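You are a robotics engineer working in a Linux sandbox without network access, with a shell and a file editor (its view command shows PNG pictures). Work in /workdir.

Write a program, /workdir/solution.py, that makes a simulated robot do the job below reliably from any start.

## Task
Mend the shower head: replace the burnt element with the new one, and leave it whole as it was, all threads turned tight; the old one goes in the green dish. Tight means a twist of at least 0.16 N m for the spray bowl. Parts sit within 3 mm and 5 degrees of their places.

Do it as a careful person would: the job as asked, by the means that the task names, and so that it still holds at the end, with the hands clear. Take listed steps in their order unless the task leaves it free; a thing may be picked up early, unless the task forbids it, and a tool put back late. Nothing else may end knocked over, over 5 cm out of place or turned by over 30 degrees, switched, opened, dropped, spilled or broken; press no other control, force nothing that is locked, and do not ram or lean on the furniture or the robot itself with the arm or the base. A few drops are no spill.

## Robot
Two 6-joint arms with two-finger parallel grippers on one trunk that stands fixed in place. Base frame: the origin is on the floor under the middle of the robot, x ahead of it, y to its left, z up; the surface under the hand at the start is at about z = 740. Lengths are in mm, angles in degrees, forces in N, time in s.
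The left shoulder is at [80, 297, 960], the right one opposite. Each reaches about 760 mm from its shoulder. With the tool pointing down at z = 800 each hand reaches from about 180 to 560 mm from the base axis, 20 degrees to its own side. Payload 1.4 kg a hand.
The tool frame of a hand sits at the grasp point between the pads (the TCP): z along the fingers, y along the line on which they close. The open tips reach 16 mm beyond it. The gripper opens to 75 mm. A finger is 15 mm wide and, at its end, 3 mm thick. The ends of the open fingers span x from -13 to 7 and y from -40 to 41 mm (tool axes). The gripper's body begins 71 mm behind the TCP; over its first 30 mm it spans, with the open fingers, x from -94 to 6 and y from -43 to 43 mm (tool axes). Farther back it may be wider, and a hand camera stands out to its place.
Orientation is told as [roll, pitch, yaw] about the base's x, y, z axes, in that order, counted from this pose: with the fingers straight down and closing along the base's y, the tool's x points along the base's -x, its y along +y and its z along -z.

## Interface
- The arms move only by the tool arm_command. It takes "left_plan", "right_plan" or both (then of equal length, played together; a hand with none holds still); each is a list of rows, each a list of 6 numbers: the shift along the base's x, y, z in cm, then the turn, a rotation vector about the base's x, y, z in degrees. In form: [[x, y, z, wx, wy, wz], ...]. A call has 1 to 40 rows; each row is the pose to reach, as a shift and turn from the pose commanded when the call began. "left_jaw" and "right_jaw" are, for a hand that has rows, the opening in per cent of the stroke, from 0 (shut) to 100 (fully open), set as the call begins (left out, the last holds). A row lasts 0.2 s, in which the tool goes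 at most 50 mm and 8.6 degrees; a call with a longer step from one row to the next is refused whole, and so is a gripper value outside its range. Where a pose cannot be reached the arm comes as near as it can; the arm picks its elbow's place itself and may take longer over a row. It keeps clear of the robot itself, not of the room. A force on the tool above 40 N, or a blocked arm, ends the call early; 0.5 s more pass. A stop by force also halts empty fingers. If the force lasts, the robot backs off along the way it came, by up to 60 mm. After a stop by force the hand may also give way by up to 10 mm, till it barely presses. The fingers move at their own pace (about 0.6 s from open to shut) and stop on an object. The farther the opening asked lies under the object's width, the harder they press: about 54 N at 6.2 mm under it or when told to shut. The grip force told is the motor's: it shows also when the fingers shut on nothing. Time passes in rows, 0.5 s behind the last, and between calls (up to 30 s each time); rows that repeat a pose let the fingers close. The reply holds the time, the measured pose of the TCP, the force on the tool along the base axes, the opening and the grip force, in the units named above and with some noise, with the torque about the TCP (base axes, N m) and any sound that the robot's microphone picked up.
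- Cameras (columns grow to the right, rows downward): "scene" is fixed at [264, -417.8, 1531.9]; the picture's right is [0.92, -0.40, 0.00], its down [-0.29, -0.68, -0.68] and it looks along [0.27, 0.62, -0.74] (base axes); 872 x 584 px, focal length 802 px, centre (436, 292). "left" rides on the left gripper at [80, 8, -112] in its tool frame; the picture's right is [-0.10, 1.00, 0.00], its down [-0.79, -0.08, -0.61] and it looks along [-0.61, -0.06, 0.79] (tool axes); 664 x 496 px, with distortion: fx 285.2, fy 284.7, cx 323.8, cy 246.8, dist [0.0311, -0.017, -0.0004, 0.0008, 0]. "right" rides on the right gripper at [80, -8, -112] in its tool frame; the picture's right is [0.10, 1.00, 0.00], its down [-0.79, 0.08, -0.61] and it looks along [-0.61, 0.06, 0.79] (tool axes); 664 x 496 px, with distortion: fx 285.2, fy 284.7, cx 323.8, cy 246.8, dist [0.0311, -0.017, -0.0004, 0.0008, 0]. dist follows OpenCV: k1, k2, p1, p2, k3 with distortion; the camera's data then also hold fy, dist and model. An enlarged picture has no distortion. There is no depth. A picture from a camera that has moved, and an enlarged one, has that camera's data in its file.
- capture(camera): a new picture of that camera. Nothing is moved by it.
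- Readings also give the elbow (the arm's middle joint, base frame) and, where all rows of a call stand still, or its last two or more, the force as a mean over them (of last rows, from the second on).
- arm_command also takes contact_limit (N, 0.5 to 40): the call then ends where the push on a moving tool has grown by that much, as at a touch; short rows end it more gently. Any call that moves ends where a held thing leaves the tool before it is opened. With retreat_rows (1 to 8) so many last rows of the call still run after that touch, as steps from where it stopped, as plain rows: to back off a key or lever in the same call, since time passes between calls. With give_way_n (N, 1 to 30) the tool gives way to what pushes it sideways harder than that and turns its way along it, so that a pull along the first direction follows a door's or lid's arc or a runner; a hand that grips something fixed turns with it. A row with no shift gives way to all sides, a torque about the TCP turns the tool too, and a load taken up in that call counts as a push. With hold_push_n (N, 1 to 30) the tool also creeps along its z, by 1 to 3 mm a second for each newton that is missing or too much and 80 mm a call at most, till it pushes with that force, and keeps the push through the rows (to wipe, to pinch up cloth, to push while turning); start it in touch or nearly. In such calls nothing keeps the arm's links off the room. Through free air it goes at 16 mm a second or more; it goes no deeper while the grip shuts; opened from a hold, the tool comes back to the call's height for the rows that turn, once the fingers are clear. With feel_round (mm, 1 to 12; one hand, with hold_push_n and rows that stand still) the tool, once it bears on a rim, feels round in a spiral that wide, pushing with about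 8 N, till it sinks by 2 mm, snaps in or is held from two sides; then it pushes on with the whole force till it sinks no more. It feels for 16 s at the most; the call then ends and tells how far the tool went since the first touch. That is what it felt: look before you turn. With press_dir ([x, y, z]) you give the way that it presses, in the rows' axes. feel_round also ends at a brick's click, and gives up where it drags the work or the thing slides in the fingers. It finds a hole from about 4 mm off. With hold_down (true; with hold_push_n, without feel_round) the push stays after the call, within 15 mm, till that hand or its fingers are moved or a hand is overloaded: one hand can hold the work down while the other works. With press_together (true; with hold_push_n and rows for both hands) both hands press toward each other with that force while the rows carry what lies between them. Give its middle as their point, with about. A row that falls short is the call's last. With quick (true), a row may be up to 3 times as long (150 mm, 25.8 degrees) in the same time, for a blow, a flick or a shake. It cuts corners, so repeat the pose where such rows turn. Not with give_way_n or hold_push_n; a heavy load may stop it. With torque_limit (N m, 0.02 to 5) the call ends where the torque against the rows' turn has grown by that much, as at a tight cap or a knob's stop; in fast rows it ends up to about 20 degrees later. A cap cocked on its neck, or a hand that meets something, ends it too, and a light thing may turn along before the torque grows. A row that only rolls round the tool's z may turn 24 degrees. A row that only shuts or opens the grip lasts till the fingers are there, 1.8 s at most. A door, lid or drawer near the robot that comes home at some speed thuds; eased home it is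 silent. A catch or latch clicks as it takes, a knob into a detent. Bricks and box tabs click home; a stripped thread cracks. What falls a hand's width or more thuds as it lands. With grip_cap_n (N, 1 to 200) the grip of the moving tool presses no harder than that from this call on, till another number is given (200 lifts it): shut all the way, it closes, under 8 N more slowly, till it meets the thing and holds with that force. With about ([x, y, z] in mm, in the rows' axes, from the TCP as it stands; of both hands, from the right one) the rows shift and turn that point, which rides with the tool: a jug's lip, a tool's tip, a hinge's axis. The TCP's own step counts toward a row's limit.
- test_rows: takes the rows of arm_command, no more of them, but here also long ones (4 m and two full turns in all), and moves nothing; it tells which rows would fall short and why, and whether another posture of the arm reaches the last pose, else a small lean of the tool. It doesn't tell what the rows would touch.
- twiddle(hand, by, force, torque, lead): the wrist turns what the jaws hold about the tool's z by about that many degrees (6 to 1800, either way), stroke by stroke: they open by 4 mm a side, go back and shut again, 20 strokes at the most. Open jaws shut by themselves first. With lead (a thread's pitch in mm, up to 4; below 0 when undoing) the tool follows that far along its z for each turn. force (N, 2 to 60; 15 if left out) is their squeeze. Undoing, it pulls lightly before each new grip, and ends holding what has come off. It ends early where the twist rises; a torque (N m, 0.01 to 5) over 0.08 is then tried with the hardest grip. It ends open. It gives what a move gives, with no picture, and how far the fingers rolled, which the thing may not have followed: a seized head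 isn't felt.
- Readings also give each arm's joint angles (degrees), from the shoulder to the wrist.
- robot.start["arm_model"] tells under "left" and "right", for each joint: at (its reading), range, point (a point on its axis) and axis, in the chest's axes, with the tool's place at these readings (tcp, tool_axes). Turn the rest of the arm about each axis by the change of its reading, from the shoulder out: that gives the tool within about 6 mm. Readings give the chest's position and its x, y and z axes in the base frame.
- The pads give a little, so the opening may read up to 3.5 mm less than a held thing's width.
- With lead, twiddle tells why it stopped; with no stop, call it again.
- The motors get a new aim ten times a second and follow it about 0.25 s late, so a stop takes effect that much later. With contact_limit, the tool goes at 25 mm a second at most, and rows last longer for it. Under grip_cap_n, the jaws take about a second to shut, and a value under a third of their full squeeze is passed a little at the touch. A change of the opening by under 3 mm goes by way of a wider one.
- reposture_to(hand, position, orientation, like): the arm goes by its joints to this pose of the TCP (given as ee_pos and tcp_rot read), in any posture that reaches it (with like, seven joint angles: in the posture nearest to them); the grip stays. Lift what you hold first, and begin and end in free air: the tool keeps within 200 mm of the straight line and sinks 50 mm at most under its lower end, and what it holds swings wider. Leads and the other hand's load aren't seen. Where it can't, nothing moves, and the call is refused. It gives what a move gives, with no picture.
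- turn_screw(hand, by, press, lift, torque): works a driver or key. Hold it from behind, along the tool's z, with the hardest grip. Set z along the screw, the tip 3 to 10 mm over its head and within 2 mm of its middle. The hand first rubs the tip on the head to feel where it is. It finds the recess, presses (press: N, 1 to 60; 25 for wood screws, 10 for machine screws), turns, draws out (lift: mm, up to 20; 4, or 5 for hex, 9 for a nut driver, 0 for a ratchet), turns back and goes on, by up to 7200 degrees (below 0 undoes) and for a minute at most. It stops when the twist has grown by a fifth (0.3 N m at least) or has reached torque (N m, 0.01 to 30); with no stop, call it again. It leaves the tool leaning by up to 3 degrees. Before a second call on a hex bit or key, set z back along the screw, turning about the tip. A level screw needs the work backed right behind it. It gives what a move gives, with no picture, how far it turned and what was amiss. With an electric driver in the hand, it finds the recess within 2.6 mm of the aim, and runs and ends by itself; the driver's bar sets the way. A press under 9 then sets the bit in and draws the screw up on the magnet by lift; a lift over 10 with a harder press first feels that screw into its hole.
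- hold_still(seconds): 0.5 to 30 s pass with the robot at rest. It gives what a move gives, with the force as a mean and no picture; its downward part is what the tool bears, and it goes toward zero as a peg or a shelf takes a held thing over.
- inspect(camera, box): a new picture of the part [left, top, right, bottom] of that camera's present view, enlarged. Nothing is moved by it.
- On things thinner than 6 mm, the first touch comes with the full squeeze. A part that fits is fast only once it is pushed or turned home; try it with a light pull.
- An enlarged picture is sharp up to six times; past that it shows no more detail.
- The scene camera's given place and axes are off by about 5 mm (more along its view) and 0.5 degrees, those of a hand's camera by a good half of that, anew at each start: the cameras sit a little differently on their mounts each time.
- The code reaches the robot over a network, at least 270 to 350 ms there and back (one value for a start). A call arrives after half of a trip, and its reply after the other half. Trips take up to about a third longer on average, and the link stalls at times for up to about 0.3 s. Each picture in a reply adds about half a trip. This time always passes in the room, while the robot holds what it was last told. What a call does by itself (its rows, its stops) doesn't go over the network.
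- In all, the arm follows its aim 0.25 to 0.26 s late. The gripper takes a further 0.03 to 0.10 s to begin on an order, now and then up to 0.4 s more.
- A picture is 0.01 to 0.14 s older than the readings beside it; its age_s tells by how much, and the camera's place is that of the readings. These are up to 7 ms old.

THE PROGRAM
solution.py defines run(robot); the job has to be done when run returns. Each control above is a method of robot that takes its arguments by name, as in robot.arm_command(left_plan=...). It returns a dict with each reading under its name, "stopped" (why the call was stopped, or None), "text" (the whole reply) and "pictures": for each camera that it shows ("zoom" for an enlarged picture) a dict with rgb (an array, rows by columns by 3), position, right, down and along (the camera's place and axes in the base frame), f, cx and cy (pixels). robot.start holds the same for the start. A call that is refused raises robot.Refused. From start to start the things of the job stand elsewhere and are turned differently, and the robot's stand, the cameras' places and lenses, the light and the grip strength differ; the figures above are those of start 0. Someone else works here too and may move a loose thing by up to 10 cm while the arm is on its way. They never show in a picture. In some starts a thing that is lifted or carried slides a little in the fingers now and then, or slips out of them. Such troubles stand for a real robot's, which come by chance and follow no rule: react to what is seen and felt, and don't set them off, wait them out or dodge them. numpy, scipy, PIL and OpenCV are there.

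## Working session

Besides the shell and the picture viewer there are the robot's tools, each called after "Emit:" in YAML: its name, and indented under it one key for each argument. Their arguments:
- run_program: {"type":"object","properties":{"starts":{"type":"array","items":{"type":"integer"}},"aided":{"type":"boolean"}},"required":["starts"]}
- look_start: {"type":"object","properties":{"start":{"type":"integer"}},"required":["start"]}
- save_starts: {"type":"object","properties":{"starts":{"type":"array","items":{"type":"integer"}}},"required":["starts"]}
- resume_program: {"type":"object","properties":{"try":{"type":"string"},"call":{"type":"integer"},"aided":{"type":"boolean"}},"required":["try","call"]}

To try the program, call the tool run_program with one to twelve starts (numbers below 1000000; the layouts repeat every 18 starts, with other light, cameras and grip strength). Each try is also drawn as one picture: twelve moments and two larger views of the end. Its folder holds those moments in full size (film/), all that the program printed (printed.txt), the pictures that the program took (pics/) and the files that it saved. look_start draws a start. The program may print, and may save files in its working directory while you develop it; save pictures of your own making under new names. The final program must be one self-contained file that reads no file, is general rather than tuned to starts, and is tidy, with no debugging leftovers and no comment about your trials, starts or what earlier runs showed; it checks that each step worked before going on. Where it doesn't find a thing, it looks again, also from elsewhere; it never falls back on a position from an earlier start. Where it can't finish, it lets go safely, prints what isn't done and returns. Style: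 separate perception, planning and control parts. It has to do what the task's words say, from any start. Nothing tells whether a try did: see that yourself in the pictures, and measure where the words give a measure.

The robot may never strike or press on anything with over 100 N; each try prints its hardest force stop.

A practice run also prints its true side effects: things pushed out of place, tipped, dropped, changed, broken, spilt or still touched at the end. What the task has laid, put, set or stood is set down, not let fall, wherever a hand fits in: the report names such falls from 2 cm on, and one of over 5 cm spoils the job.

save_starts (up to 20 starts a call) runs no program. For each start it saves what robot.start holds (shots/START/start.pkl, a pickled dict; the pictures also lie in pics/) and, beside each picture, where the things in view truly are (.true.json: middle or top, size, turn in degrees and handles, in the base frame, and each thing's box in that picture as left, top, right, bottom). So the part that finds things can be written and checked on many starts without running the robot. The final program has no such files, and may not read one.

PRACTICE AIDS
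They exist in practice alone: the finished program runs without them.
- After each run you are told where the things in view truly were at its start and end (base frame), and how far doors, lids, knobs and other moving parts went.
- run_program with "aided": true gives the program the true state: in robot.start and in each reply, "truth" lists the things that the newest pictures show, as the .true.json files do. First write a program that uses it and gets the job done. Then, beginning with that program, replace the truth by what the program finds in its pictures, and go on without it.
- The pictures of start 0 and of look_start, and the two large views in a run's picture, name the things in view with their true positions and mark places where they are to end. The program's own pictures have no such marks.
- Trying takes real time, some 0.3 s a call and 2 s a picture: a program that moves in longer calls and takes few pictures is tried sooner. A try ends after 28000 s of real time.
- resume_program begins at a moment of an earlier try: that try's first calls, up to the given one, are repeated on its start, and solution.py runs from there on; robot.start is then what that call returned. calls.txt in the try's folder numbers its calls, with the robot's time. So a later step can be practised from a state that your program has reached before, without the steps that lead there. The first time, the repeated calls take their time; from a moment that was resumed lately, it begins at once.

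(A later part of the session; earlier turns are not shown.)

```bash
cd /workdir && ls -la --time-style=full-iso runs/031_start18/printed.txt runs/031_start23/printed.txt runs/031_start18/solution.py; grep -v "inspect\|capture" runs/031_start23/printed.txt | cut -c1-330 | sed -n '/##### remove_chamber/,$p' | head -170
```

```text
-rw-r--r-- 1 agent agent 73659 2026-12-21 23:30:03.739207245 +0000 runs/031_start18/printed.txt
-rw-r--r-- 1 agent agent 91274 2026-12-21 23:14:08.835168671 +0000 runs/031_start18/solution.py
-rw-r--r-- 1 agent agent 41368 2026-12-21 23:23:24.643191123 +0000 runs/031_start23/printed.txt
##### remove_chamber t=294.3 undone=900
    best_grasp ('left', 'chamber', (Grasp(yaw=np.float64(-8.366510601212905), lean=np.float64(30.0), hold=None), np.float64(11.048607714360124)))
[103] t=297.4 arm_ left 10 [-121.8 -201.3   25.8    1.     2.4  -22.9] {'left_jaw': 100.0} -> p=[467.0, 238.2, 883.7] r=[-0.4, -32.4, -8.7] F=[3.3, -0.5, 0.3] Tz=0.01 w=75.1 g=0.0 
      fit CHAMBER p=[475.1 234.8 791.1] d=[ 1.4 -4.4  4.2] tilt=[-0.1  1.4 57.3] yaw=0.9 share=0.87 n=195
[105] t=300.8 arm_ left 8 [  3.6  -0.6 -18.3   0.5  -0.8   0.7] {'left_jaw': 100.0} -> p=[470.4, 237.8, 870.0] r=[0.7, -33.7, -9.2] F=[-0.3, 0.6, 2.1] Tz=-0.01 w=75.1 g=0.0 
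      fit CHAMBER p=[473.9 234.8 790.5] d=[-1.1 -2.3 -0.6] tilt=[ 0.1  0.  57.3] yaw=0.9 share=0.86 n=282
[107] t=304.2 arm_ left 8 [-0.6 -2.  -5.4 -0.3  0.7  0.5] {'left_jaw': 100.0} -> p=[470.2, 236.0, 864.1] r=[0.6, -33.2, -8.8] F=[0.3, 0.4, 1.4] Tz=-0.05 w=75.1 g=0.0 
      fit CHAMBER p=[474.3 235.  790.4] d=[ 0.2  0.1 -0.1] tilt=[-0.   0.1 57.3] yaw=0.9 share=0.86 n=288
[109] t=307.6 arm_ left 8 [  0.2  -0.4 -20.9  -0.4   0.    0.1]  -> p=[471.2, 236.3, 843.4] r=[0.5, -33.2, -8.6] F=[0.1, -0.2, 2.5] Tz=-0.03 w=75.1 g=0.0 
      fit CHAMBER p=[474.3 235.2 790.1] d=[ 0.   0.1 -0.3] tilt=[ 0.1 -0.  57.3] yaw=0.9 share=0.91 n=303
[111] t=310.8 arm_ left 2 [0. 0. 0. 0. 0. 0.] {'grip_cap_n': 30.0, 'left_jaw': 0.0} -> p=[470.4, 236.6, 842.0] r=[0.5, -33.1, -8.6] F=[-0.5, 0.6, 3.3] Tz=-0.03 w=52.9 g=28.5 
      TRUE [('heating chamber', [475.0, 238.0, 810.0], -89.0, 0)]
    take ('chamber', 900, None)
[112] t=314.0 arm_ left 12 [ 0.  0. 66.  0.  0.  0.]  -> p=[472.0, 235.9, 905.1] r=[0.5, -33.5, -8.7] F=[-0.6, 0.2, -2.3] Tz=-0.02 w=52.9 g=28.4 
[113] t=318.5 arm_ left 16 [-45.5 202.  -85.2  -0.    0.4  28.9]  -> p=[424.6, 437.3, 823.2] r=[0.6, -32.6, 20.3] F=[-1.3, -1.1, 0.8] Tz=-0.04 w=52.9 g=28.4 
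      fit CHAMBER p=[428.2 440.8 771.4] d=[-0.7  0.8 -0.2] tilt=[ 0.7 -1.4 57.3] yaw=29.8 share=0.89 n=222
[115] t=321.1 arm_ left 3 [ 1.9 -1.  -9.4 -1.4 -0.7 -0.1]  -> p=[425.8, 438.3, 814.0] r=[-0.6, -32.4, 21.3] F=[-0.3, -0.5, 1.3] Tz=-0.02 w=52.9 g=27.8 
[116] t=325.0 arm_ left 15 [0. 0. 0. 0. 0. 0.] {'hold_push_n': 2.0, 'press_dir': [0, 0, -1]} -> p=[426.2, 438.4, 811.2] r=[-0.6, -32.7, 21.3] F=[-4.0, -2.7, 8.7] Tz=0.05 w=52.9 g=28.2 
[117] t=326.4 arm_ left 2 [0. 0. 0. 0. 0. 0.] {'left_jaw': 100.0} -> p=[426.5, 438.3, 809.6] r=[-1.0, -32.8, 21.5] F=[1.0, 1.2, 0.9] Tz=0.0 w=75.0 g=0.1 
[118] t=327.9 arm_ left 3 [ 0.  0. 30.  0.  0.  0.]  -> p=[429.2, 439.0, 838.3] r=[-1.0, -33.4, 21.4] F=[0.8, -0.1, -0.9] Tz=0.0 w=75.0 g=0.1 
      fit CHAMBER p=[430.  441.2 760.7] d=[0.6 0.9 1.6] tilt=[-0.  -1.8 57.3] yaw=30.2 share=0.78 n=255
      TRUE [('heating chamber', [431.0, 434.0, 780.0], -60.0, 0), ('new element', [457.0, 153.0, 768.0], -154.0, 90), ('spray bowl', [591.0, 440.0, 788.0], 107.0, 0), ('shower housing', [506.0, 239.0, 774.0], -89.0, 0), ('shower work board', [535.0, 240.0, 761.0], -90.0, 0), ('tambi press work board', [575.0, 620.0, 505.0], 0.0,
    put_down (array([430.7, 438.5, 752. ]), None)
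[120] t=330.3 hold left   {'seconds': 0.5} -> p=[428.8, 438.9, 838.3] r=[-1.0, -33.3, 21.4] F=[0.4, 0.1, -2.4] Tz=-0.02 w=75.0 g=0.1 
=== checkpoint remove_chamber at call 120
##### discard_burnt t=330.3 undone=900
    best_grasp ('left', 'burnt element', (Grasp(yaw=np.float64(-23.366510601212905), lean=np.float64(30.0), hold=None), np.float64(10.887084336296862)))
    best_grasp ('right', 'burnt element', (Grasp(yaw=np.float64(67.50180411166725), lean=np.float64(60.0), hold=None), np.float64(10.12360541435346)))
[121] t=334.3 arm_ left 12 [-263.8   61.1  121.7  -18.1   22.5   38.1] {'left_jaw': 100.0} -> p=[165.2, 500.0, 959.3] r=[0.0, -5.1, 60.7] F=[1.7, 1.1, -0.7] Tz=0.02 w=75.0 g=0.1 
[122] t=341.8 arm_ right 33 [286.8 694.  -87.5  40.6 -30.8  34. ] {'right_jaw': 0.0} -> p=[448.8, 194.1, 874.6] r=[49.6, 0.2, -25.0] F=[-2.2, -1.6, 0.7] Tz=0.05 w=0.0 g=41.7 
      fit HOUSING p=[469.6 258.3 789.1] d=[-4.1 19.1 32.2] tilt=[-1.6 -6.4 56.9] yaw=0.8 share=0.80 n=361
[124] t=345.5 arm_ right 8 [ -3.6   8.6 -15.9   6.6  -1.9  -0.5]  -> p=[448.0, 201.2, 857.0] r=[56.0, 0.8, -26.2] F=[-2.0, -2.5, 1.8] Tz=0.01 w=0.0 g=40.9 
      fit HOUSING p=[462.6 249.5 783.4] d=[-4.4  1.2  1.4] tilt=[-0.  -0.  57.3] yaw=0.9 share=0.78 n=442
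[126] t=348.7 arm_ right 7 [ -6.9   2.6 -12.5   0.7   0.3   0.7]  -> p=[441.1, 203.8, 843.5] r=[56.4, 1.3, -25.7] F=[-3.8, -3.2, 1.9] Tz=-0.05 w=0.0 g=41.8 
[127] t=352.6 arm_ right 15 [0. 0. 0. 0. 0. 0.] {'hold_push_n': 10.0, 'press_dir': [0, 0, -1], 'hold_down': True} -> p=[445.0, 214.9, 827.6] r=[61.7, 1.2, -24.2] F=[-4.4, -5.9, 9.7] Tz=-0.13 w=0.0 g=41.8 
    best_grasp ('left', 'burnt element', (Grasp(yaw=np.float64(-23.366510601212905), lean=np.float64(30.0), hold=None), np.float64(10.887084336296862)))
[128] t=356.9 arm_ left 16 [ 305.1 -258.7  -76.4    8.8  -25.9  -82.6] {'left_jaw': 100.0} -> p=[466.6, 241.1, 884.8] r=[-0.1, -28.9, -23.0] F=[-3.3, -1.3, -0.1] Tz=0.03 w=75.0 g=0.0 
      fit ELEMENT p=[479.7 237.6 790.4] d=[ 6.  -1.6  2.5] tilt=[-2.2 -0.2 57.3] yaw=0.9 share=0.87 n=158
[130] t=361.2 arm_ left 8 [  5.3  -1.5 -22.9  -0.2  -3.1  -0.1] {'left_jaw': 73.33333333333333} -> p=[473.7, 239.5, 862.7] r=[1.1, -32.4, -23.8] F=[0.1, -0.2, 2.2] Tz=0.03 w=55.0 g=0.1 
      fit ELEMENT p=[475.1 236.9 790.6] d=[-1.  -0.3  0.7] tilt=[ 0.3 -0.1 57.3] yaw=0.9 share=0.93 n=283
[132] t=364.7 arm_ left 8 [ -2.1  -0.4 -22.2   0.3   0.7  -0.1]  -> p=[471.5, 238.5, 840.6] r=[1.0, -31.6, -24.2] F=[-0.3, 0.0, 0.9] Tz=0.06 w=55.0 g=0.0 
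      fit ELEMENT p=[475.1 236.2 790.5] d=[-0.4 -0.6 -0.2] tilt=[-0.4  0.2 57.3] yaw=0.9 share=0.95 n=290
[134] t=367.7 arm_ left 2 [0. 0. 0. 0. 0. 0.] {'grip_cap_n': 45.0, 'left_jaw': 0.0} -> p=[471.2, 238.6, 839.7] r=[1.0, -31.6, -24.3] F=[0.6, -0.6, -0.5] Tz=0.05 w=30.7 g=40.5 
      TRUE [('burnt element', [475.0, 240.0, 808.0], -89.0, 0)]
    take ('burnt element', 900, None)
[135] t=369.7 arm_ left 6 [ 0.  0. 28.  0.  0.  0.]  -> p=[473.2, 239.0, 865.6] r=[1.2, -32.0, -24.4] F=[0.7, -0.3, -2.2] Tz=0.01 w=30.7 g=41.2 ['heard: pop']
      fit ELEMENT p=[477.8 236.5 816.4] d=[ 0.7  0.3 -0.4] tilt=[-0.3  0.1 57.3] yaw=0.9 share=0.98 n=229
      fit HOUSING p=[476.6 236.8 760.7] d=[ 14.  -12.6 -22.7] tilt=[-0.7  0.3 57.3] yaw=0.9 share=0.80 n=361
      TRUE [('burnt element', [477.0, 240.0, 833.0], -90.0, 0), ('shower housing', [507.0, 240.0, 774.0], -90.0, 0)]
    see_in_housing ('burnt element', array([ 1.9, -0.6, 55.7]), array([ 0.4, -0.2]), -0.0, None)
[138] t=373.4 arm_ left 5 [ 0.  0. 20.  0.  0.  0.]  -> p=[473.4, 239.0, 884.9] r=[1.2, -32.0, -24.4] F=[0.5, 0.2, -1.7] Tz=0.06 w=30.7 g=40.7 
[139] t=375.1 arm_ right 4 [ 0.  0. 45.  0.  0.  0.]  -> p=[440.1, 206.7, 840.2] r=[57.4, 2.3, -25.3] F=[2.2, 2.1, -1.2] Tz=0.0 w=0.0 g=41.8 
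[140] t=383.1 arm_ right 35 [-275.1 -706.7  119.8  -47.5   34.5  -33. ] {'right_jaw': 100.0} -> p=[168.2, -501.1, 960.8] r=[0.3, -5.4, -60.2] F=[1.0, -1.9, 0.8] Tz=-0.05 w=74.4 g=0.1 
[141] t=387.6 arm_ left 18 [  -2.  -250.9  -43.    -0.4   -0.5  -13.4]  -> p=[471.1, -14.4, 846.9] r=[0.8, -32.8, -38.4] F=[-3.2, 3.3, -0.3] Tz=-0.02 w=30.7 g=40.4 
      dish [373.4  47.3 756. ] 0.01
      TRUE [('green dish', [475.0, -25.0, 763.0], -90.0, 0)]
    see_dish (False, array([476.4, -14.7, 756. ]), None)
[143] t=390.4 arm_ left 7 [-53.9  44.6  50.    0.    0.    0. ]  -> p=[418.9, 29.4, 893.6] r=[0.8, -32.8, -38.0] F=[2.8, -2.9, -0.2] Tz=-0.02 w=30.7 g=41.3 
      dish [355.4 107.3 756. ] 0.0
      TRUE [('green dish', [475.0, -25.0, 763.0], -90.0, 0)]
    see_dish (False, array([476.4, -14.7, 756. ]), None)
      dish [478.4 -15.7 756. ] 0.96
      TRUE [('green dish', [475.0, -25.0, 763.0], -90.0, 0)]
    see_dish (True, array([478.4, -15.7, 756. ]), None)
[146] t=394.0 arm_ left 7 [ 55.7 -41.7 -50.3   0.9  -0.4   0.6]  -> p=[470.7, -9.6, 844.7] r=[2.0, -31.8, -38.4] F=[-3.5, 2.6, -0.4] Tz=-0.01 w=30.7 g=40.4 
      dish [381.4  91.3 756. ] 0.0
      TRUE [('green dish', [475.0, -25.0, 763.0], -90.0, 0)]
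    see_dish (False, array([478.4, -15.7, 756. ]), None)
[148] t=396.8 arm_ left 7 [-55.7  42.4  50.    0.    0.    0. ]  -> p=[417.7, 30.9, 893.7] r=[2.0, -32.5, -38.3] F=[3.5, -2.7, -0.8] Tz=-0.03 w=30.7 g=40.7 
      dish [357.4 109.3 756. ] 0.0
      TRUE [('green dish', [475.0, -25.0, 763.0], -90.0, 0)]
    see_dish (False, array([478.4, -15.7, 756. ]), None)
      dish [477.4 -16.7 756. ] 0.97
      TRUE [('green dish', [475.0, -25.0, 763.0], -90.0, 0)]
    see_dish (True, array([477.4, -16.7, 756. ]), None)
[151] t=400.3 arm_ left 7 [ 55.6 -44.2 -50.3  -0.1  -0.    0.1]  -> p=[469.8, -10.3, 845.1] r=[1.9, -31.6, -38.4] F=[-2.8, 4.0, -1.0] Tz=-0.05 w=30.7 g=40.8 
      dish [386.4  96.3 756. ] 0.0
      TRUE [('green dish', [475.0, -25.0, 763.0], -90.0, 0)]
    see_dish (False, array([477.4, -16.7, 756. ]), None)
[153] t=403.1 arm_ left 7 [-55.6  42.5  50.    0.    0.    0. ]  -> p=[418.2, 28.5, 893.0] r=[2.0, -32.5, -38.5] F=[3.6, -1.9, 0.3] Tz=-0.05 w=30.7 g=40.6 
      dish [347.4  93.3 756. ] 0.0
      TRUE [('green dish', [475.0, -25.0, 763.0], -90.0, 0)]
    see_dish (False, array([477.4, -16.7, 756. ]), None)
      dish [476.4 -14.7 756. ] 0.96
      TRUE [('green dish', [475.0, -25.0, 763.0], -90.0, 0)]
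    see_dish (True, array([476.4, -14.7, 756. ]), None)
[156] t=406.5 arm_ left 7 [ 54.2 -39.8 -49.7  -0.1  -0.    0.4]  -> p=[467.8, -8.1, 844.6] r=[2.2, -31.5, -38.3] F=[-3.4, 3.1, 0.1] Tz=-0.04 w=30.7 g=40.6 
      dish [355.4  89.3 756. ] 0.0
      TRUE [('green dish', [475.0, -25.0, 763.0], -90.0, 0)]
    see_dish (False, array([476.4, -14.7, 756. ]), None)
[158] t=409.4 arm_ left 7 [-56.1  41.9  50.    0.    0.    0. ]  -> p=[416.4, 30.7, 893.5] r=[2.2, -32.5, -38.3] F=[2.9, -2.4, -1.0] Tz=-0.08 w=30.7 g=41.5 
      dish [352.4  98.3 756. ] 0.0
      TRUE [('green dish', [475.0, -25.0, 763.0], -90.0, 0)]
    see_dish (False, array([476.4, -14.7, 756. ]), None)
      dish [478.4 -15.7 756. ] 0.96
      TRUE [('green dish', [475.0, -25.0, 763.0], -90.0, 0)]
    see_dish (True, array([478.4, -15.7, 756. ]), None)
[161] t=415.1 arm_ left 19 [ 58.3 -42.9 -76.5  -0.2   0.1   0.1]  -> p=[470.0, -8.5, 817.7] r=[2.0, -31.7, -37.7] F=[-2.7, 2.8, -0.8] Tz=-0.04 w=30.7 g=40.9 
[162] t=419.0 arm_ left 15 [0. 0. 0. 0. 0. 0.] {'hold_push_n': 2.0, 'press_dir': [0, 0, -1]} -> p=[470.7, -9.3, 815.2] r=[2.0, -31.8, -37.7] F=[-2.8, 1.4, 3.7] Tz=-0.05 w=30.7 g=40.7 
[163] t=420.5 arm_ left 2 [0. 0. 0. 0. 0. 0.] {'left_jaw': 73.33333333333333} -> p=[472.5, -9.9, 815.1] r=[1.9, -32.3, -37.6] F=[-0.6, -0.1, 2.3] Tz=0.0 w=55.1 g=0.1 
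[164] t=422.3 arm_ left 5 [ 0.  0. 50.  0.  0.  0.]  -> p=[473.5, -11.7, 860.1] r=[2.0, -32.6, -37.7] F=[0.0, -0.5, -2.1] Tz=0.0 w=55.1 g=0.1 
      resting ELEMENT at [474.4 -11.9 756. ] p=[437.2 -14.3 756.1] tilt=[ 55.2 -15.   -3.1] share=0.36 n=80
[166] t=429.4 arm_ left 25 [-308.5  511.8   99.5   -8.2   30.    95. ] {'left_jaw': 100.0} -> p=[164.5, 504.5, 962.2] r=[0.6, -5.1, 60.1] F=[0.8, 3.1, 0.3] Tz=-0.03 w=75.1 g=0.0 
      resting ELEMENT at [452.1  17.4 752. ] p=[478.7  16.  766.1] tilt=[-56.6   9.1  -1. ] share=0.64 n=142
      TRUE [('burnt element', [451.0, 7.0, 772.0], -99.0, 90)]
    hunt ('burnt element', array([454.1,  18.8, 768. ]), array([-56.6,   9.1,  -1. ]), None)
[169] t=438.9 hold left   {'seconds': 0.5} -> p=[163.8, 503.5, 961.8] r=[0.6, -5.1, 60.1] F=[1.1, 0.9, 0.0] Tz=-0.02 w=75.1 g=0.1 
=== checkpoint discard_burnt at call 169
##### insert_new t=438.9 undone=900
    best_grasp ('left', 'new element', (Grasp(yaw=-10, lean=66, hold=None), np.float64(-27.590444154488637)))
    best_grasp ('left', 'new element', (Grasp(yaw=180, lean=-105, hold=np.float64(24.5)), np.float64(-4.264101433636434)))
    best_grasp ('right', 'new element', (Grasp(yaw=0, lean=135, hold=np.float64(24.5)), np.float64(-39.587450553557574)))
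    best_grasp ('left', 'new element', (Grasp(yaw=180, lean=-105, hold=np.float64(24.5)), np.float64(-4.264101433636434)))
[170] t=444.1 arm_ left 21 [ 295.5 -342.6 -139.1   -0.    25.3 -121.8] {'left_jaw': 100.0} -> p=[461.1, 156.5, 823.9] r=[-0.4, 15.0, -62.4] F=[-5.8, 2.6, 0.7] Tz=0.05 w=75.1 g=0.0 
      fit ELEMENT p=[468.1 125.7 770.1] d=[ -1.3 -15.2   2.4] tilt=[-25.3  51.4  -1.7] yaw=-64.2 share=0.90 n=168
[172] t=448.6 arm_ left 9 [ -2.3 -10.5 -22.4  -1.5  -1.1  -1.3] {'left_jaw': 62.666666666666664} -> p=[456.4, 149.4, 803.2] r=[0.3, 14.2, -63.5] F=[-5.0, 3.7, 0.7] Tz=0.02 w=47.1 g=0.1 
      fit ELEMENT p=[465.6 123.8 770.9] d=[-2.4 -1.9  0.7] tilt=[-25.1  51.5  -1.9] yaw=-64.2 share=0.93 n=292
[174] t=452.3 arm_ left 8 [-0.3 -4.8 -1.2 -1.1 -0.2 -0.5] {'left_jaw': 62.666666666666664} -> p=[457.7, 145.5, 802.3] r=[0.4, 13.4, -64.0] F=[-0.2, 0.3, 1.3] Tz=0.05 w=47.1 g=0.0 
      fit ELEMENT p=[465.4 123.2 770.7] d=[-0.3 -0.6 -0.2] tilt=[-25.1  51.5  -2. ] yaw=-64.2 share=0.94 n=294
[176] t=455.7 arm_ left 8 [ -1.7  -1.4 -22.4  -0.5   0.2   0.1]  -> p=[455.2, 144.7, 779.9] r=[-0.1, 13.0, -64.2] F=[-4.4, 2.9, 0.5] Tz=0.02 w=47.1 g=0.1 
      fit ELEMENT p=[464.3 123.4 770.2] d=[-1.   0.3 -0.5] tilt=[-25.3  51.4  -1.8] yaw=-64.2 share=0.93 n=286
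[178] t=458.5 arm_ left 2 [0. 0. 0. 0. 0. 0.] {'grip_cap_n': 45.0, 'left_jaw': 0.0} -> p=[455.9, 143.6, 778.9] r=[-0.1, 12.8, -64.2] F=[-2.7, 2.2, -0.1] Tz=0.03 w=30.7 g=40.8 
      TRUE [('new element', [458.0, 154.0, 768.0], -153.0, 90)]
    take ('new element', 900, None)
[179] t=467.9 arm_ left 34 [-21.8 393.3  14.5   1.3   1.4  41.7]  -> p=[433.8, 533.6, 794.4] r=[-0.7, 13.9, -22.5] F=[-1.0, -0.3, 1.1] Tz=0.03 w=30.7 g=40.8 
      fit ELEMENT p=[454.  525.4 786.4] d=[0.6 1.5 1.4] tilt=[-53.6  20.3  -1.3] yaw=-45.5 share=0.93 n=210
[181] t=470.3 arm_ left 3 [-0.2  2.5 -7.9  1.   1.  -1.3]  -> p=[431.7, 535.2, 782.4] r=[-0.7, 15.4, -23.6] F=[4.2, 1.5, -1.0] Tz=0.05 w=30.7 g=40.8 
[182] t=474.2 arm_ left 15 [0. 0. 0. 0. 0. 0.] {'hold_push_n': 2.0, 'press_dir': [0, 0, -1]} -> p=[432.8, 537.3, 777.9] r=[-0.2, 15.6, -23.6] F=[-2.7, -1.1, 2.4] Tz=0.04 w=30.7 g=40.4 
[183] t=475.7 arm_ left 2 [0. 0. 0. 0. 0. 0.] {'left_jaw': 62.666666666666664} -> p=[432.9, 537.6, 777.5] r=[-0.1, 15.5, -23.6] F=[-3.4, -1.2, 1.5] Tz=-0.02 w=47.5 g=0.1 
[184] t=477.1 arm_ left 3 [ 0.  0. 30.  0.  0.  0.]  -> p=[434.0, 537.8, 801.0] r=[-0.1, 15.5, -23.6] F=[4.2, 2.0, -1.2] Tz=-0.02 w=47.5 g=0.1 
      fit ELEMENT p=[453.5 530.2 771.1] d=[0.9 1.  1.5] tilt=[-53.1  21.4  -1. ] yaw=-26.2 share=0.89 n=258
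      TRUE [('heating chamber', [431.0, 434.0, 780.0], -60.0, 0), ('new element', [431.0, 532.0, 768.0], -112.0, 90), ('spray bowl', [591.0, 440.0, 788.0], 107.0, 0), ('burnt element', [451.0, 7.0, 772.0], -99.0, 90), ('shower housing', [507.0, 240.0, 774.0], -90.0, 0), ('shower work board', [535.0, 240.0, 761.0], -90.0, 0)]
    put_down (array([453.5, 527.6, 768. ]), None)
    best_grasp ('left', 'new element', (Grasp(yaw=0, lean=54, hold=None), np.float64(6.913480214095497)))
[186] t=479.8 arm_ left 30 [ -24.9   10.7   23.1   30.6  -13.1 -175.2] {'left_jaw': 100.0} -> p=[447.6, 544.2, 854.7] r=[3.1, 12.6, -22.9] F=[-0.1, -0.9, -2.5] Tz=0.03 w=75.2 g=0.0 ['left hand out of reach, approached as far as the arm can: row 3 (row 3: joint 4 at its end (1 is at the shoulder); short by 1.0 mm and 7.0 degrees)
Trouble: the left hand didn't get to its goal (out of reach)
[187] t=480.8 arm_ left 4 [ 0.  0. 45.  0.  0.  0.]  -> p=[446.5, 543.5, 862.2] r=[3.4, 12.3, -22.8] F=[3.6, 1.1, -1.5] Tz=0.03 w=75.2 g=0.0 ['left hand out of reach, approached as far as the arm can: row 1 (row 1: joint 4 at its end (1 is at the shoulder); short by 8.0 mm and 0.0 degrees)']
    best_grasp ('left', 'new element', (Grasp(yaw=0, lean=54, hold=None), np.float64(6.913480214095497)))
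[188] t=482.0 arm_ left 28 [ -37.8    4.7  -38.5   37.   -10.  -173.6] {'left_jaw': 100.0} -> p=[441.9, 542.2, 862.4] r=[2.8, 12.9, -22.8] F=[4.7, 2.8, -0.5] Tz=-0.02 w=75.2 g=0.1 ['left hand out of reach, approached as far as the arm can: row 1 (row 1: joint 4 at its end (1 is at the shoulder); short by 1.0 mm and 6.0 degrees)'
Trouble: the left hand didn't get to its goal (out of reach)
[189] t=483.0 arm_ left 4 [ 0.  0. 45.  0.  0.  0.]  -> p=[443.5, 542.7, 867.4] r=[3.4, 12.4, -22.6] F=[-1.0, -0.2, -2.9] Tz=-0.02 w=75.2 g=0.2 ['left hand out of reach, approached as far as the arm can: row 1 (row 1: joint 4 at its end (1 is at the shoulder); short by 8.0 mm and 0.0 degrees)']
    best_grasp ('left', 'new element', (Grasp(yaw=0, lean=54, hold=None), np.float64(6.913480214095497)))
[190] t=484.1 arm_ left 28 [ -34.8    5.5  -43.7   36.9   -9.9 -173.8] {'left_jaw': 100.0} -> p=[439.9, 541.0, 868.2] r=[3.2, 12.7, -21.8] F=[4.9, 1.6, -0.7] Tz=0.0 w=75.2 g=0.0 ['left hand out of reach, approached as far as the arm can: row 1 (row 1: joint 4 at its end (1 is at the shoulder); short by 0.0 mm and 6.0 degrees)']
Trouble: the left hand didn't get to its goal (out of reach)
[191] t=485.2 arm_ left 4 [ 0.  0. 45.  0.  0.  0.]  -> p=[439.3, 541.3, 874.2] r=[3.5, 12.4, -21.6] F=[5.0, 1.7, -0.8] Tz=-0.06 w=75.2 g=0.1 ['left hand out of reach, approached as far as the arm can: row 1 (row 1: joint 4 at its end (1 is at the shoulder); short by 8.0 mm and 0.0 degrees)']
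    best_grasp ('left', 'new element', (Grasp(yaw=0, lean=54, hold=None), np.float64(6.913480214095497)))
[192] t=486.3 arm_ left 28 [ -30.6    6.9  -50.5   37.2   -9.5 -174.7] {'left_jaw': 100.0} -> p=[436.1, 541.1, 874.6] r=[3.4, 12.6, -20.8] F=[-0.6, -1.4, -2.1] Tz=-0.06 w=75.2 g=0.0 ['left hand out of reach, approached as far as the arm can: row 1 (row 1: joint 4 at its end (1 is at the shoulder); short by 1.0 mm and 6.0 degrees
Trouble: the left hand didn't get to its goal (out of reach)
[193] t=487.4 arm_ left 4 [ 0.  0. 45.  0.  0.  0.]  -> p=[437.1, 541.0, 879.8] r=[3.9, 12.1, -20.6] F=[4.5, 1.5, -1.5] Tz=-0.02 w=75.2 g=0.1 ['left hand out of reach, approached as far as the arm can: row 1 (row 1: joint 4 at its end (1 is at the shoulder); short by 9.0 mm and 0.0 degrees)']
    best_grasp ('left', 'new element', (Grasp(yaw=0, lean=54, hold=None), np.float64(6.913480214095497)))
[194] t=488.5 arm_ left 28 [ -28.4    7.2  -56.1   38.1   -8.9 -175.4] {'left_jaw': 100.0} -> p=[435.2, 540.3, 880.0] r=[3.9, 12.3, -19.6] F=[4.8, 1.4, -0.9] Tz=-0.03 w=75.2 g=0.1 ['left hand out of reach, approached as far as the arm can: row 1 (row 1: joint 4 at its end (1 is at the shoulder); short by 1.0 mm and 6.0 degrees)'
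Trouble: the left hand didn't get to its goal (out of reach)
##### free_hands t=488.5 undone=900
[195] t=489.5 arm_ left 4 [ 0.  0. 45.  0.  0.  0.]  -> p=[434.8, 540.0, 885.4] r=[4.3, 11.9, -19.2] F=[1.6, -0.1, -1.5] Tz=-0.03 w=75.2 g=0.1 ['left hand out of reach, approached as far as the arm can: row 1 (row 1: joint 4 at its end (1 is at the shoulder); short by 9.0 mm and 0.0 degrees)']
##### withdraw t=489.5 undone=900
[196] t=493.0 arm_ left 13 [-269.8  -40.    74.6    2.   -18.8   78.8] {'left_jaw': 100.0} -> p=[148.1, 494.0, 968.2] r=[-1.6, -2.3, 58.8] F=[1.3, 2.4, 1.3] Tz=0.0 w=75.2 g=0.1 
Not done: plugging in the new element, putting back the chamber, screwing the spray bowl on tight.
```

View /workdir/runs/031_start18/film.png

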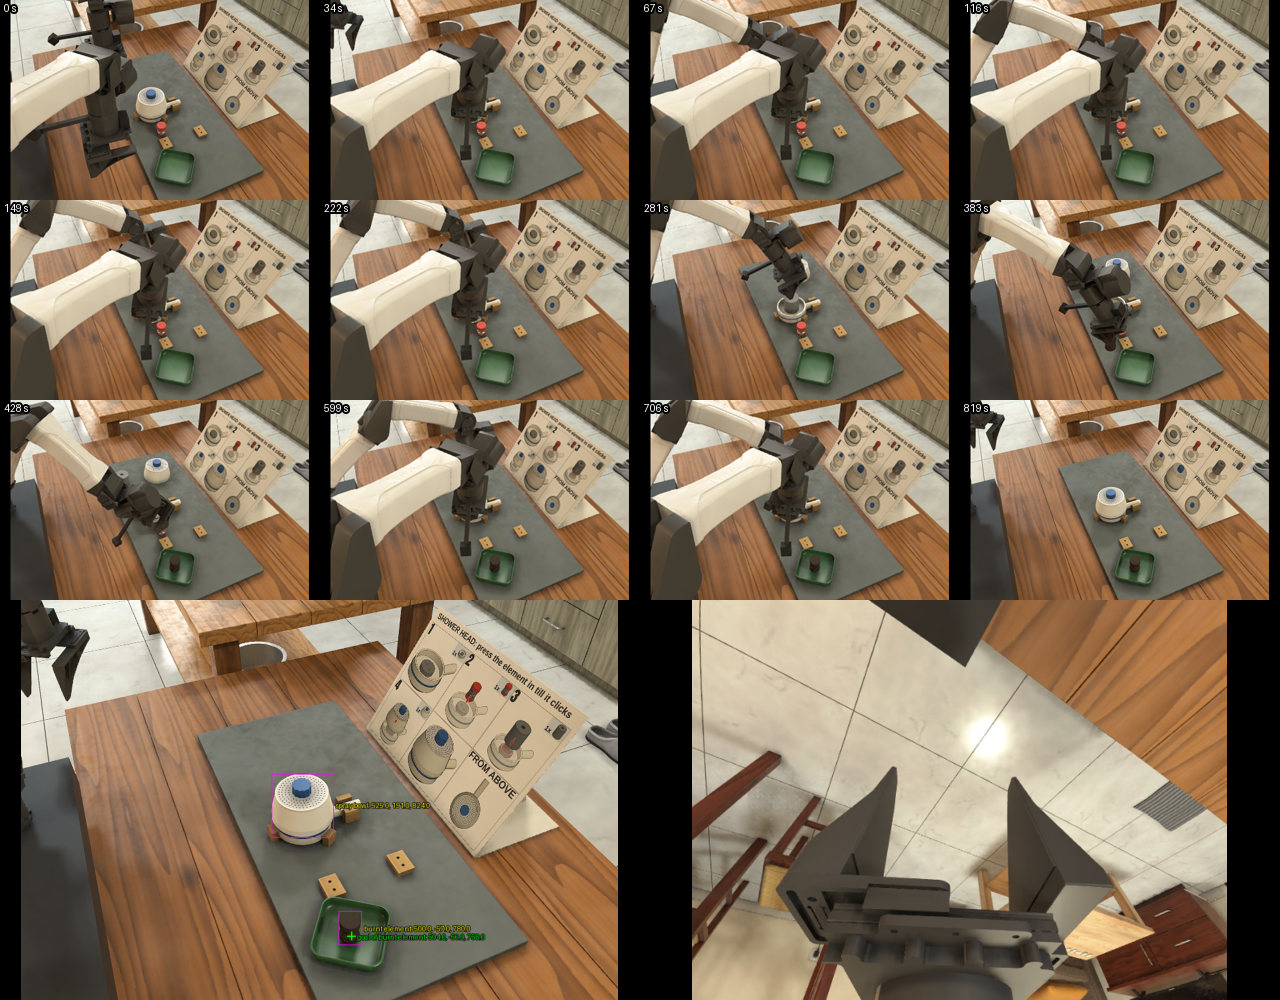

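```bash
cd /workdir; ls; wc -l src/*.py dev/*.py; cat src/a_geometry.py src/b_models.py src/b_parts.py
```

```text
build.py
dev
kin.py
mont.py
pics
runs
shots
solution.py
src
start0
   103 src/a_geometry.py
    85 src/b_models.py
    59 src/b_parts.py
   209 src/c_view.py
   192 src/d_find.py
   139 src/e_plan.py
   200 src/f_control.py
   324 src/g_bench.py
   480 src/h_job.py
    14 dev/e1.py
    20 dev/e2.py
    18 dev/e3.py
    18 dev/e4.py
    24 dev/e5.py
    12 dev/e6.py
    24 dev/e7.py
    22 dev/e8.py
    30 dev/e9.py
    36 dev/fitdims.py
    38 dev/full.py
    15 dev/ik.py
    12 dev/ik2.py
    87 dev/lib0.py
     5 dev/models0.py
    35 dev/plantest.py
    30 dev/pv.py
    90 dev/trace.py
    21 dev/vu.py
    23 dev/x1.py
    24 dev/x2.py
  2389 total
"""Mends the shower head: opens it, swaps the burnt element for the new one and closes it again.

The left hand does the work, guided by its own camera; the right hand holds the housing down.
Parts: geometry, models, perception, planning, control, the job. Units are mm, degrees and N.
"""
import copy
import itertools
from collections import namedtuple

import cv2
import numpy as np
from scipy.spatial import cKDTree
from scipy.spatial.transform import Rotation

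# ======================================================================================
# Geometry
# ======================================================================================

X, Y, Z = np.eye(3)
FINGERS_DOWN = np.diag([-1.0, 1.0, -1.0])


def unit(v):
    v = np.asarray(v, float)
    return v / np.maximum(np.linalg.norm(v, axis=-1, keepdims=True), 1e-12)


def turn(vector):
    """Rotation matrix of a rotation vector given in degrees."""
    return Rotation.from_rotvec(np.radians(vector)).as_matrix()


def turn_vector(matrix):
    return np.degrees(Rotation.from_matrix(matrix).as_rotvec())


def swing(a, b):
    """The smallest rotation that takes direction a to direction b."""
    return Rotation.align_vectors([unit(b)], [unit(a)])[0].as_matrix()


def angle_between(a, b):
    return float(np.degrees(np.arccos(np.clip(unit(a) @ unit(b), -1, 1))))


def heading(v):
    return float(np.degrees(np.arctan2(v[1], v[0])))


def wrap(angle, period=360.0):
    return (angle + period / 2) % period - period / 2


def flat(v):
    return np.asarray(v, float) * [1, 1, 0]


def attitude(yaw, lean=0.0, roll=0.0):
    """Tool axes: fingers lean from straight down towards the heading `yaw`, then roll."""
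    return turn(Z * yaw) @ turn(-Y * lean) @ FINGERS_DOWN @ turn(Z * roll)


class Pose:
    """A rigid placement: axes R (columns) and origin p."""

    def __init__(self, p=(0, 0, 0), R=None):
        self.p = np.array(p, float)
        self.R = np.eye(3) if R is None else np.array(R, float)

    def __matmul__(self, other):
        return Pose(self.at(other.p), self.R @ other.R)

    def inverse(self):
        return Pose(-self.p @ self.R, self.R.T)

    def at(self, points):
        return np.asarray(points, float) @ self.R.T + self.p

    def local(self, points):
        return (np.asarray(points, float) - self.p) @ self.R

    def shifted(self, d):
        return Pose(self.p + d, self.R)

    def turned(self, rotation, about=None):
        about = self.p if about is None else np.asarray(about, float)
        return Pose(about + rotation @ (self.p - about), rotation @ self.R)

    @property
    def axis(self):
        return self.R[:, 2]

    @property
    def yaw(self):
        return heading(self.R[:, 0])

    @property
    def tilt(self):
        return angle_between(self.axis, Z)

    @property
    def lying(self):
        return self.tilt > 50


# ======================================================================================
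# Models: the shapes of the parts and of the hand
# ======================================================================================

ANY, INWARD, OUTWARD, ABOVE, BELOW = (0, 0), (-1, 0), (1, 0), (0, 1), (0, -1)


def ring(r, h, lighter=ANY, y=0.0):
    """A circular edge; `lighter` is the side on which it looks lighter."""
    return r, h, lighter, y


def wall(r0, h0, r1, h1, lighter=ANY, y=0.0):
    """A round wall, of which the two sides of the outline show."""
    return r0, h0, r1, h1, lighter, y


class Shape:
    """A round part, in its own frame: origin at the middle of its foot, z along its axis.

    profile: its cut as (radius, height) corners, which hides what lies behind it.
    lines: straight edges, as (one end, other end, direction of the lighter side).
    """

    def __init__(self, profile=(), rings=(), walls=(), lines=()):
        self.profile = np.array(profile, float).reshape(-1, 2)
        self.rings, self.walls = list(rings), list(walls)
        self.lines = np.array(lines, float).reshape(-1, 3, 3)
        self.radius, self.height = self.profile.max(0) if len(self.profile) else (0.0, 0.0)

    def extended(self, rings=(), walls=(), lines=()):
        return Shape(self.profile, self.rings + list(rings), self.walls + list(walls), [*self.lines, *lines])

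    def topped(self, other, height):
        """This part with another one on it."""
        return Shape([*self.profile, *(other.profile + [0, height])],
                     self.rings + [(r, h + height, *rest) for r, h, *rest in other.rings],
                     self.walls + [(r0, h0 + height, r1, h1 + height, *rest) for r0, h0, r1, h1, *rest in other.walls])

    def edges(self, eye, step):
        """Point, tangent and lighter side along all edges, as seen from `eye` (part's frame)."""
        found = []
        for r, h, (out, up), y in self.rings:
            a = np.linspace(0, 2 * np.pi, max(20, int(2 * np.pi * r / step)), endpoint=False)
            radial = np.stack([np.cos(a), np.sin(a), 0 * a], 1)
            found.append((r * radial + [0, y, h], np.cross(Z, radial), out * radial + up * Z))
        lines = list(self.lines)
        for r0, h0, r1, h1, (out, _), y in self.walls:
            away = np.hypot(eye[0], eye[1] - y)
            cosine = (r0 + (r1 - r0) * (eye[2] - h0) / (h1 - h0)) / max(away, 1e-6)
            if abs(cosine) < 0.98:
                for side in (-1, 1):
                    a = np.arctan2(eye[1] - y, eye[0]) + side * np.arccos(cosine)
                    radial = np.array([np.cos(a), np.sin(a), 0])
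                    lines.append((r0 * radial + [0, y, h0], r1 * radial + [0, y, h1], out * radial))
        for a, b, lighter in lines:
            n = max(3, int(np.linalg.norm(b - a) / step))
            points = a + np.outer((np.arange(n) + 0.5) / n, b - a)
            found.append((points, np.tile(unit(b - a), (n, 1)), np.tile(lighter, (n, 1))))
        return [np.concatenate(column) for column in zip(*found)]

    def hides(self, eye, points, grow=0.0):
        """Which points this part hides from `eye` (both in the part's frame)."""
        ray = points - eye
        end = 1 - 2.0 / np.linalg.norm(ray, axis=1)
        hidden = np.zeros(len(points), bool)
        profile = self.profile + [grow - 0.15, 0]
        with np.errstate(divide="ignore", invalid="ignore"):
            for (r0, h0), (r1, h1) in zip(profile[:-1], profile[1:]):
                if h0 == h1:
                    t = (h0 - eye[2]) / ray[:, 2]
                    r = np.linalg.norm(eye[:2] + t[:, None] * ray[:, :2], axis=1)
                    hidden |= (t > 0) & (t < end) & (r >= min(r0, r1) - grow) & (r <= max(r0, r1))
                    continue
                slope = (r1 - r0) / (h1 - h0)
                r_eye, r_ray = r0 + slope * (eye[2] - h0), slope * ray[:, 2]
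                a = ray[:, 0] ** 2 + ray[:, 1] ** 2 - r_ray ** 2
                b = ray[:, :2] @ eye[:2] - r_eye * r_ray
                root = np.sqrt(b * b - a * (eye[:2] @ eye[:2] - r_eye ** 2))
                for t in ((-b - root) / a, (-b + root) / a):
                    h = eye[2] + t * ray[:, 2]
                    hidden |= (t > 0) & (t < end) & (h >= min(h0, h1) - grow) & (h <= max(h0, h1) + grow)
        return hidden


BOARD_TOP = 752.0
WORK_AREA = np.array([[230.0, -480.0], [730.0, 680.0]])
BOARD_SPAN = np.array([[-110.0, -360.0], [230.0, 360.0]])   # from the housing; x along its handle

CRADLE = [(30, 51, 14), (30, -51, 14), (-59, 0, 14), (92, 0, 32)]   # its blocks: x, y and radius

RIM, FLOOR, SOCKET_TOP = 45.0, 30.0, 39.0                   # heights in the housing
PIN_OFFSET, PIN_LENGTH = 9.0, 8.0
ELEMENT_SEAT = SOCKET_TOP - PIN_LENGTH
THREAD_PITCH, THREAD_LENGTH = 3.0, 7.5
FINGERTIP = 16.0                                            # beyond the tool's origin
FACE, BOWL_SEAT = 55.2, 36.0                                # the bowl's face; its foot when tight

HOUSING = Shape(
    [(0, 0), (52, 0), (52, RIM), (46.8, RIM), (46.8, FLOOR), (23.4, FLOOR), (23.4, SOCKET_TOP), (0, SOCKET_TOP)],
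    rings=[ring(52, RIM, INWARD), ring(46.8, RIM, OUTWARD), ring(52, 30.2, ABOVE), ring(53.1, 26.8, (1, -1)),
           ring(23.4, SOCKET_TOP), ring(23.4, FLOOR, OUTWARD)],
    walls=[wall(52, 30.2, 52, RIM, INWARD), wall(23.4, FLOOR, 23.4, SOCKET_TOP, OUTWARD)])
HOUSING_SIDE = HOUSING.extended(rings=[ring(52, 0, ABOVE)], walls=[wall(52, 2, 52, 26, INWARD)])
SOCKET = HOUSING.extended(rings=[ring(2.5, SOCKET_TOP, OUTWARD, y) for y in (-PIN_OFFSET, PIN_OFFSET)])

CHAMBER = Shape([(0, 0), (27, 0), (27, 56), (0, 56)],
                rings=[ring(27, 0), ring(24.5, 0, OUTWARD), ring(27, 56), ring(7, 56, OUTWARD)],
                walls=[wall(27, 0, 27, 56)])

ELEMENT = Shape([(0, 8), (16, 8), (16, 13), (14, 13), (14, 38), (16, 38), (16, 49), (0, 49)],
                rings=[ring(16, 8), ring(16, 13), ring(16, 38), ring(15.9, 49)],
                walls=[wall(16, 8, 16, 13), wall(14, 15, 14, 37), wall(16, 38, 16, 48.5)])

BOWL = Shape([(0, 0), (56, 0), (56, 13), (47.2, 51), (47.2, FACE), (16.2, FACE), (16.2, 72), (0, 72)],
             rings=[ring(56, 0), ring(47.2, FACE), ring(44, FACE, OUTWARD), ring(16.2, FACE, OUTWARD),
                    ring(16.3, 72)],
             walls=[wall(56, 0, 56, 13, INWARD), wall(56, 13, 47, 51, INWARD), wall(16.4, FACE, 16.4, 72, OUTWARD)])
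NOZZLES = np.array([turn(Z * 360 * k / n) @ [r, 0, FACE]
                    for r, n in ((23, 24), (29, 30), (35, 36), (40, 42)) for k in range(n)])
NOZZLE_PERIOD = 60.0


def finger_outline(width):
    """The edges of both fingers against what lies behind them, in the tool frame."""
    lines = []
    for side in (-1, 1):
        def at(x, thickness, z):
            return x, side * (width / 2 + thickness), z
        lines += [(at(6, 0.4, 14.9), at(6, 1.8, 14.9), Z),
                  (at(6, 3.4, 13), at(6, 6.8, -6), side * Y),
                  (at(6, 8.8, -14), at(6, 18.85, -38), side * Y),
                  (at(-11.8, 0.2, 8), at(-38.3, 1.8, -22), -side * Y)]
    return Shape(lines=lines)


def hand_hulls(width):
    """Convex hulls (tool frame) of what the hand's own camera sees of the hand."""
    tip = [(7, -1, 16), (7, 3.5, 16), (-7, -1, 17), (7, 8.5, -10), (-29, -1, -10), (7, -1, -10)]
    root = [(7, 8.5, -10), (-29, -1, -10), (7, -1, -10), (7, 27, -50), (7, 27, -70), (7, -1, -70), (-80, -1, -52)]
    hulls = [(np.array(part) + [0, width / 2, 0]) * [1, side, 1] for part in (tip, root) for side in (-1, 1)]
    return hulls + [np.array(list(itertools.product((-94, 7), (-60, 60), (-60, -100))), float)]
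```

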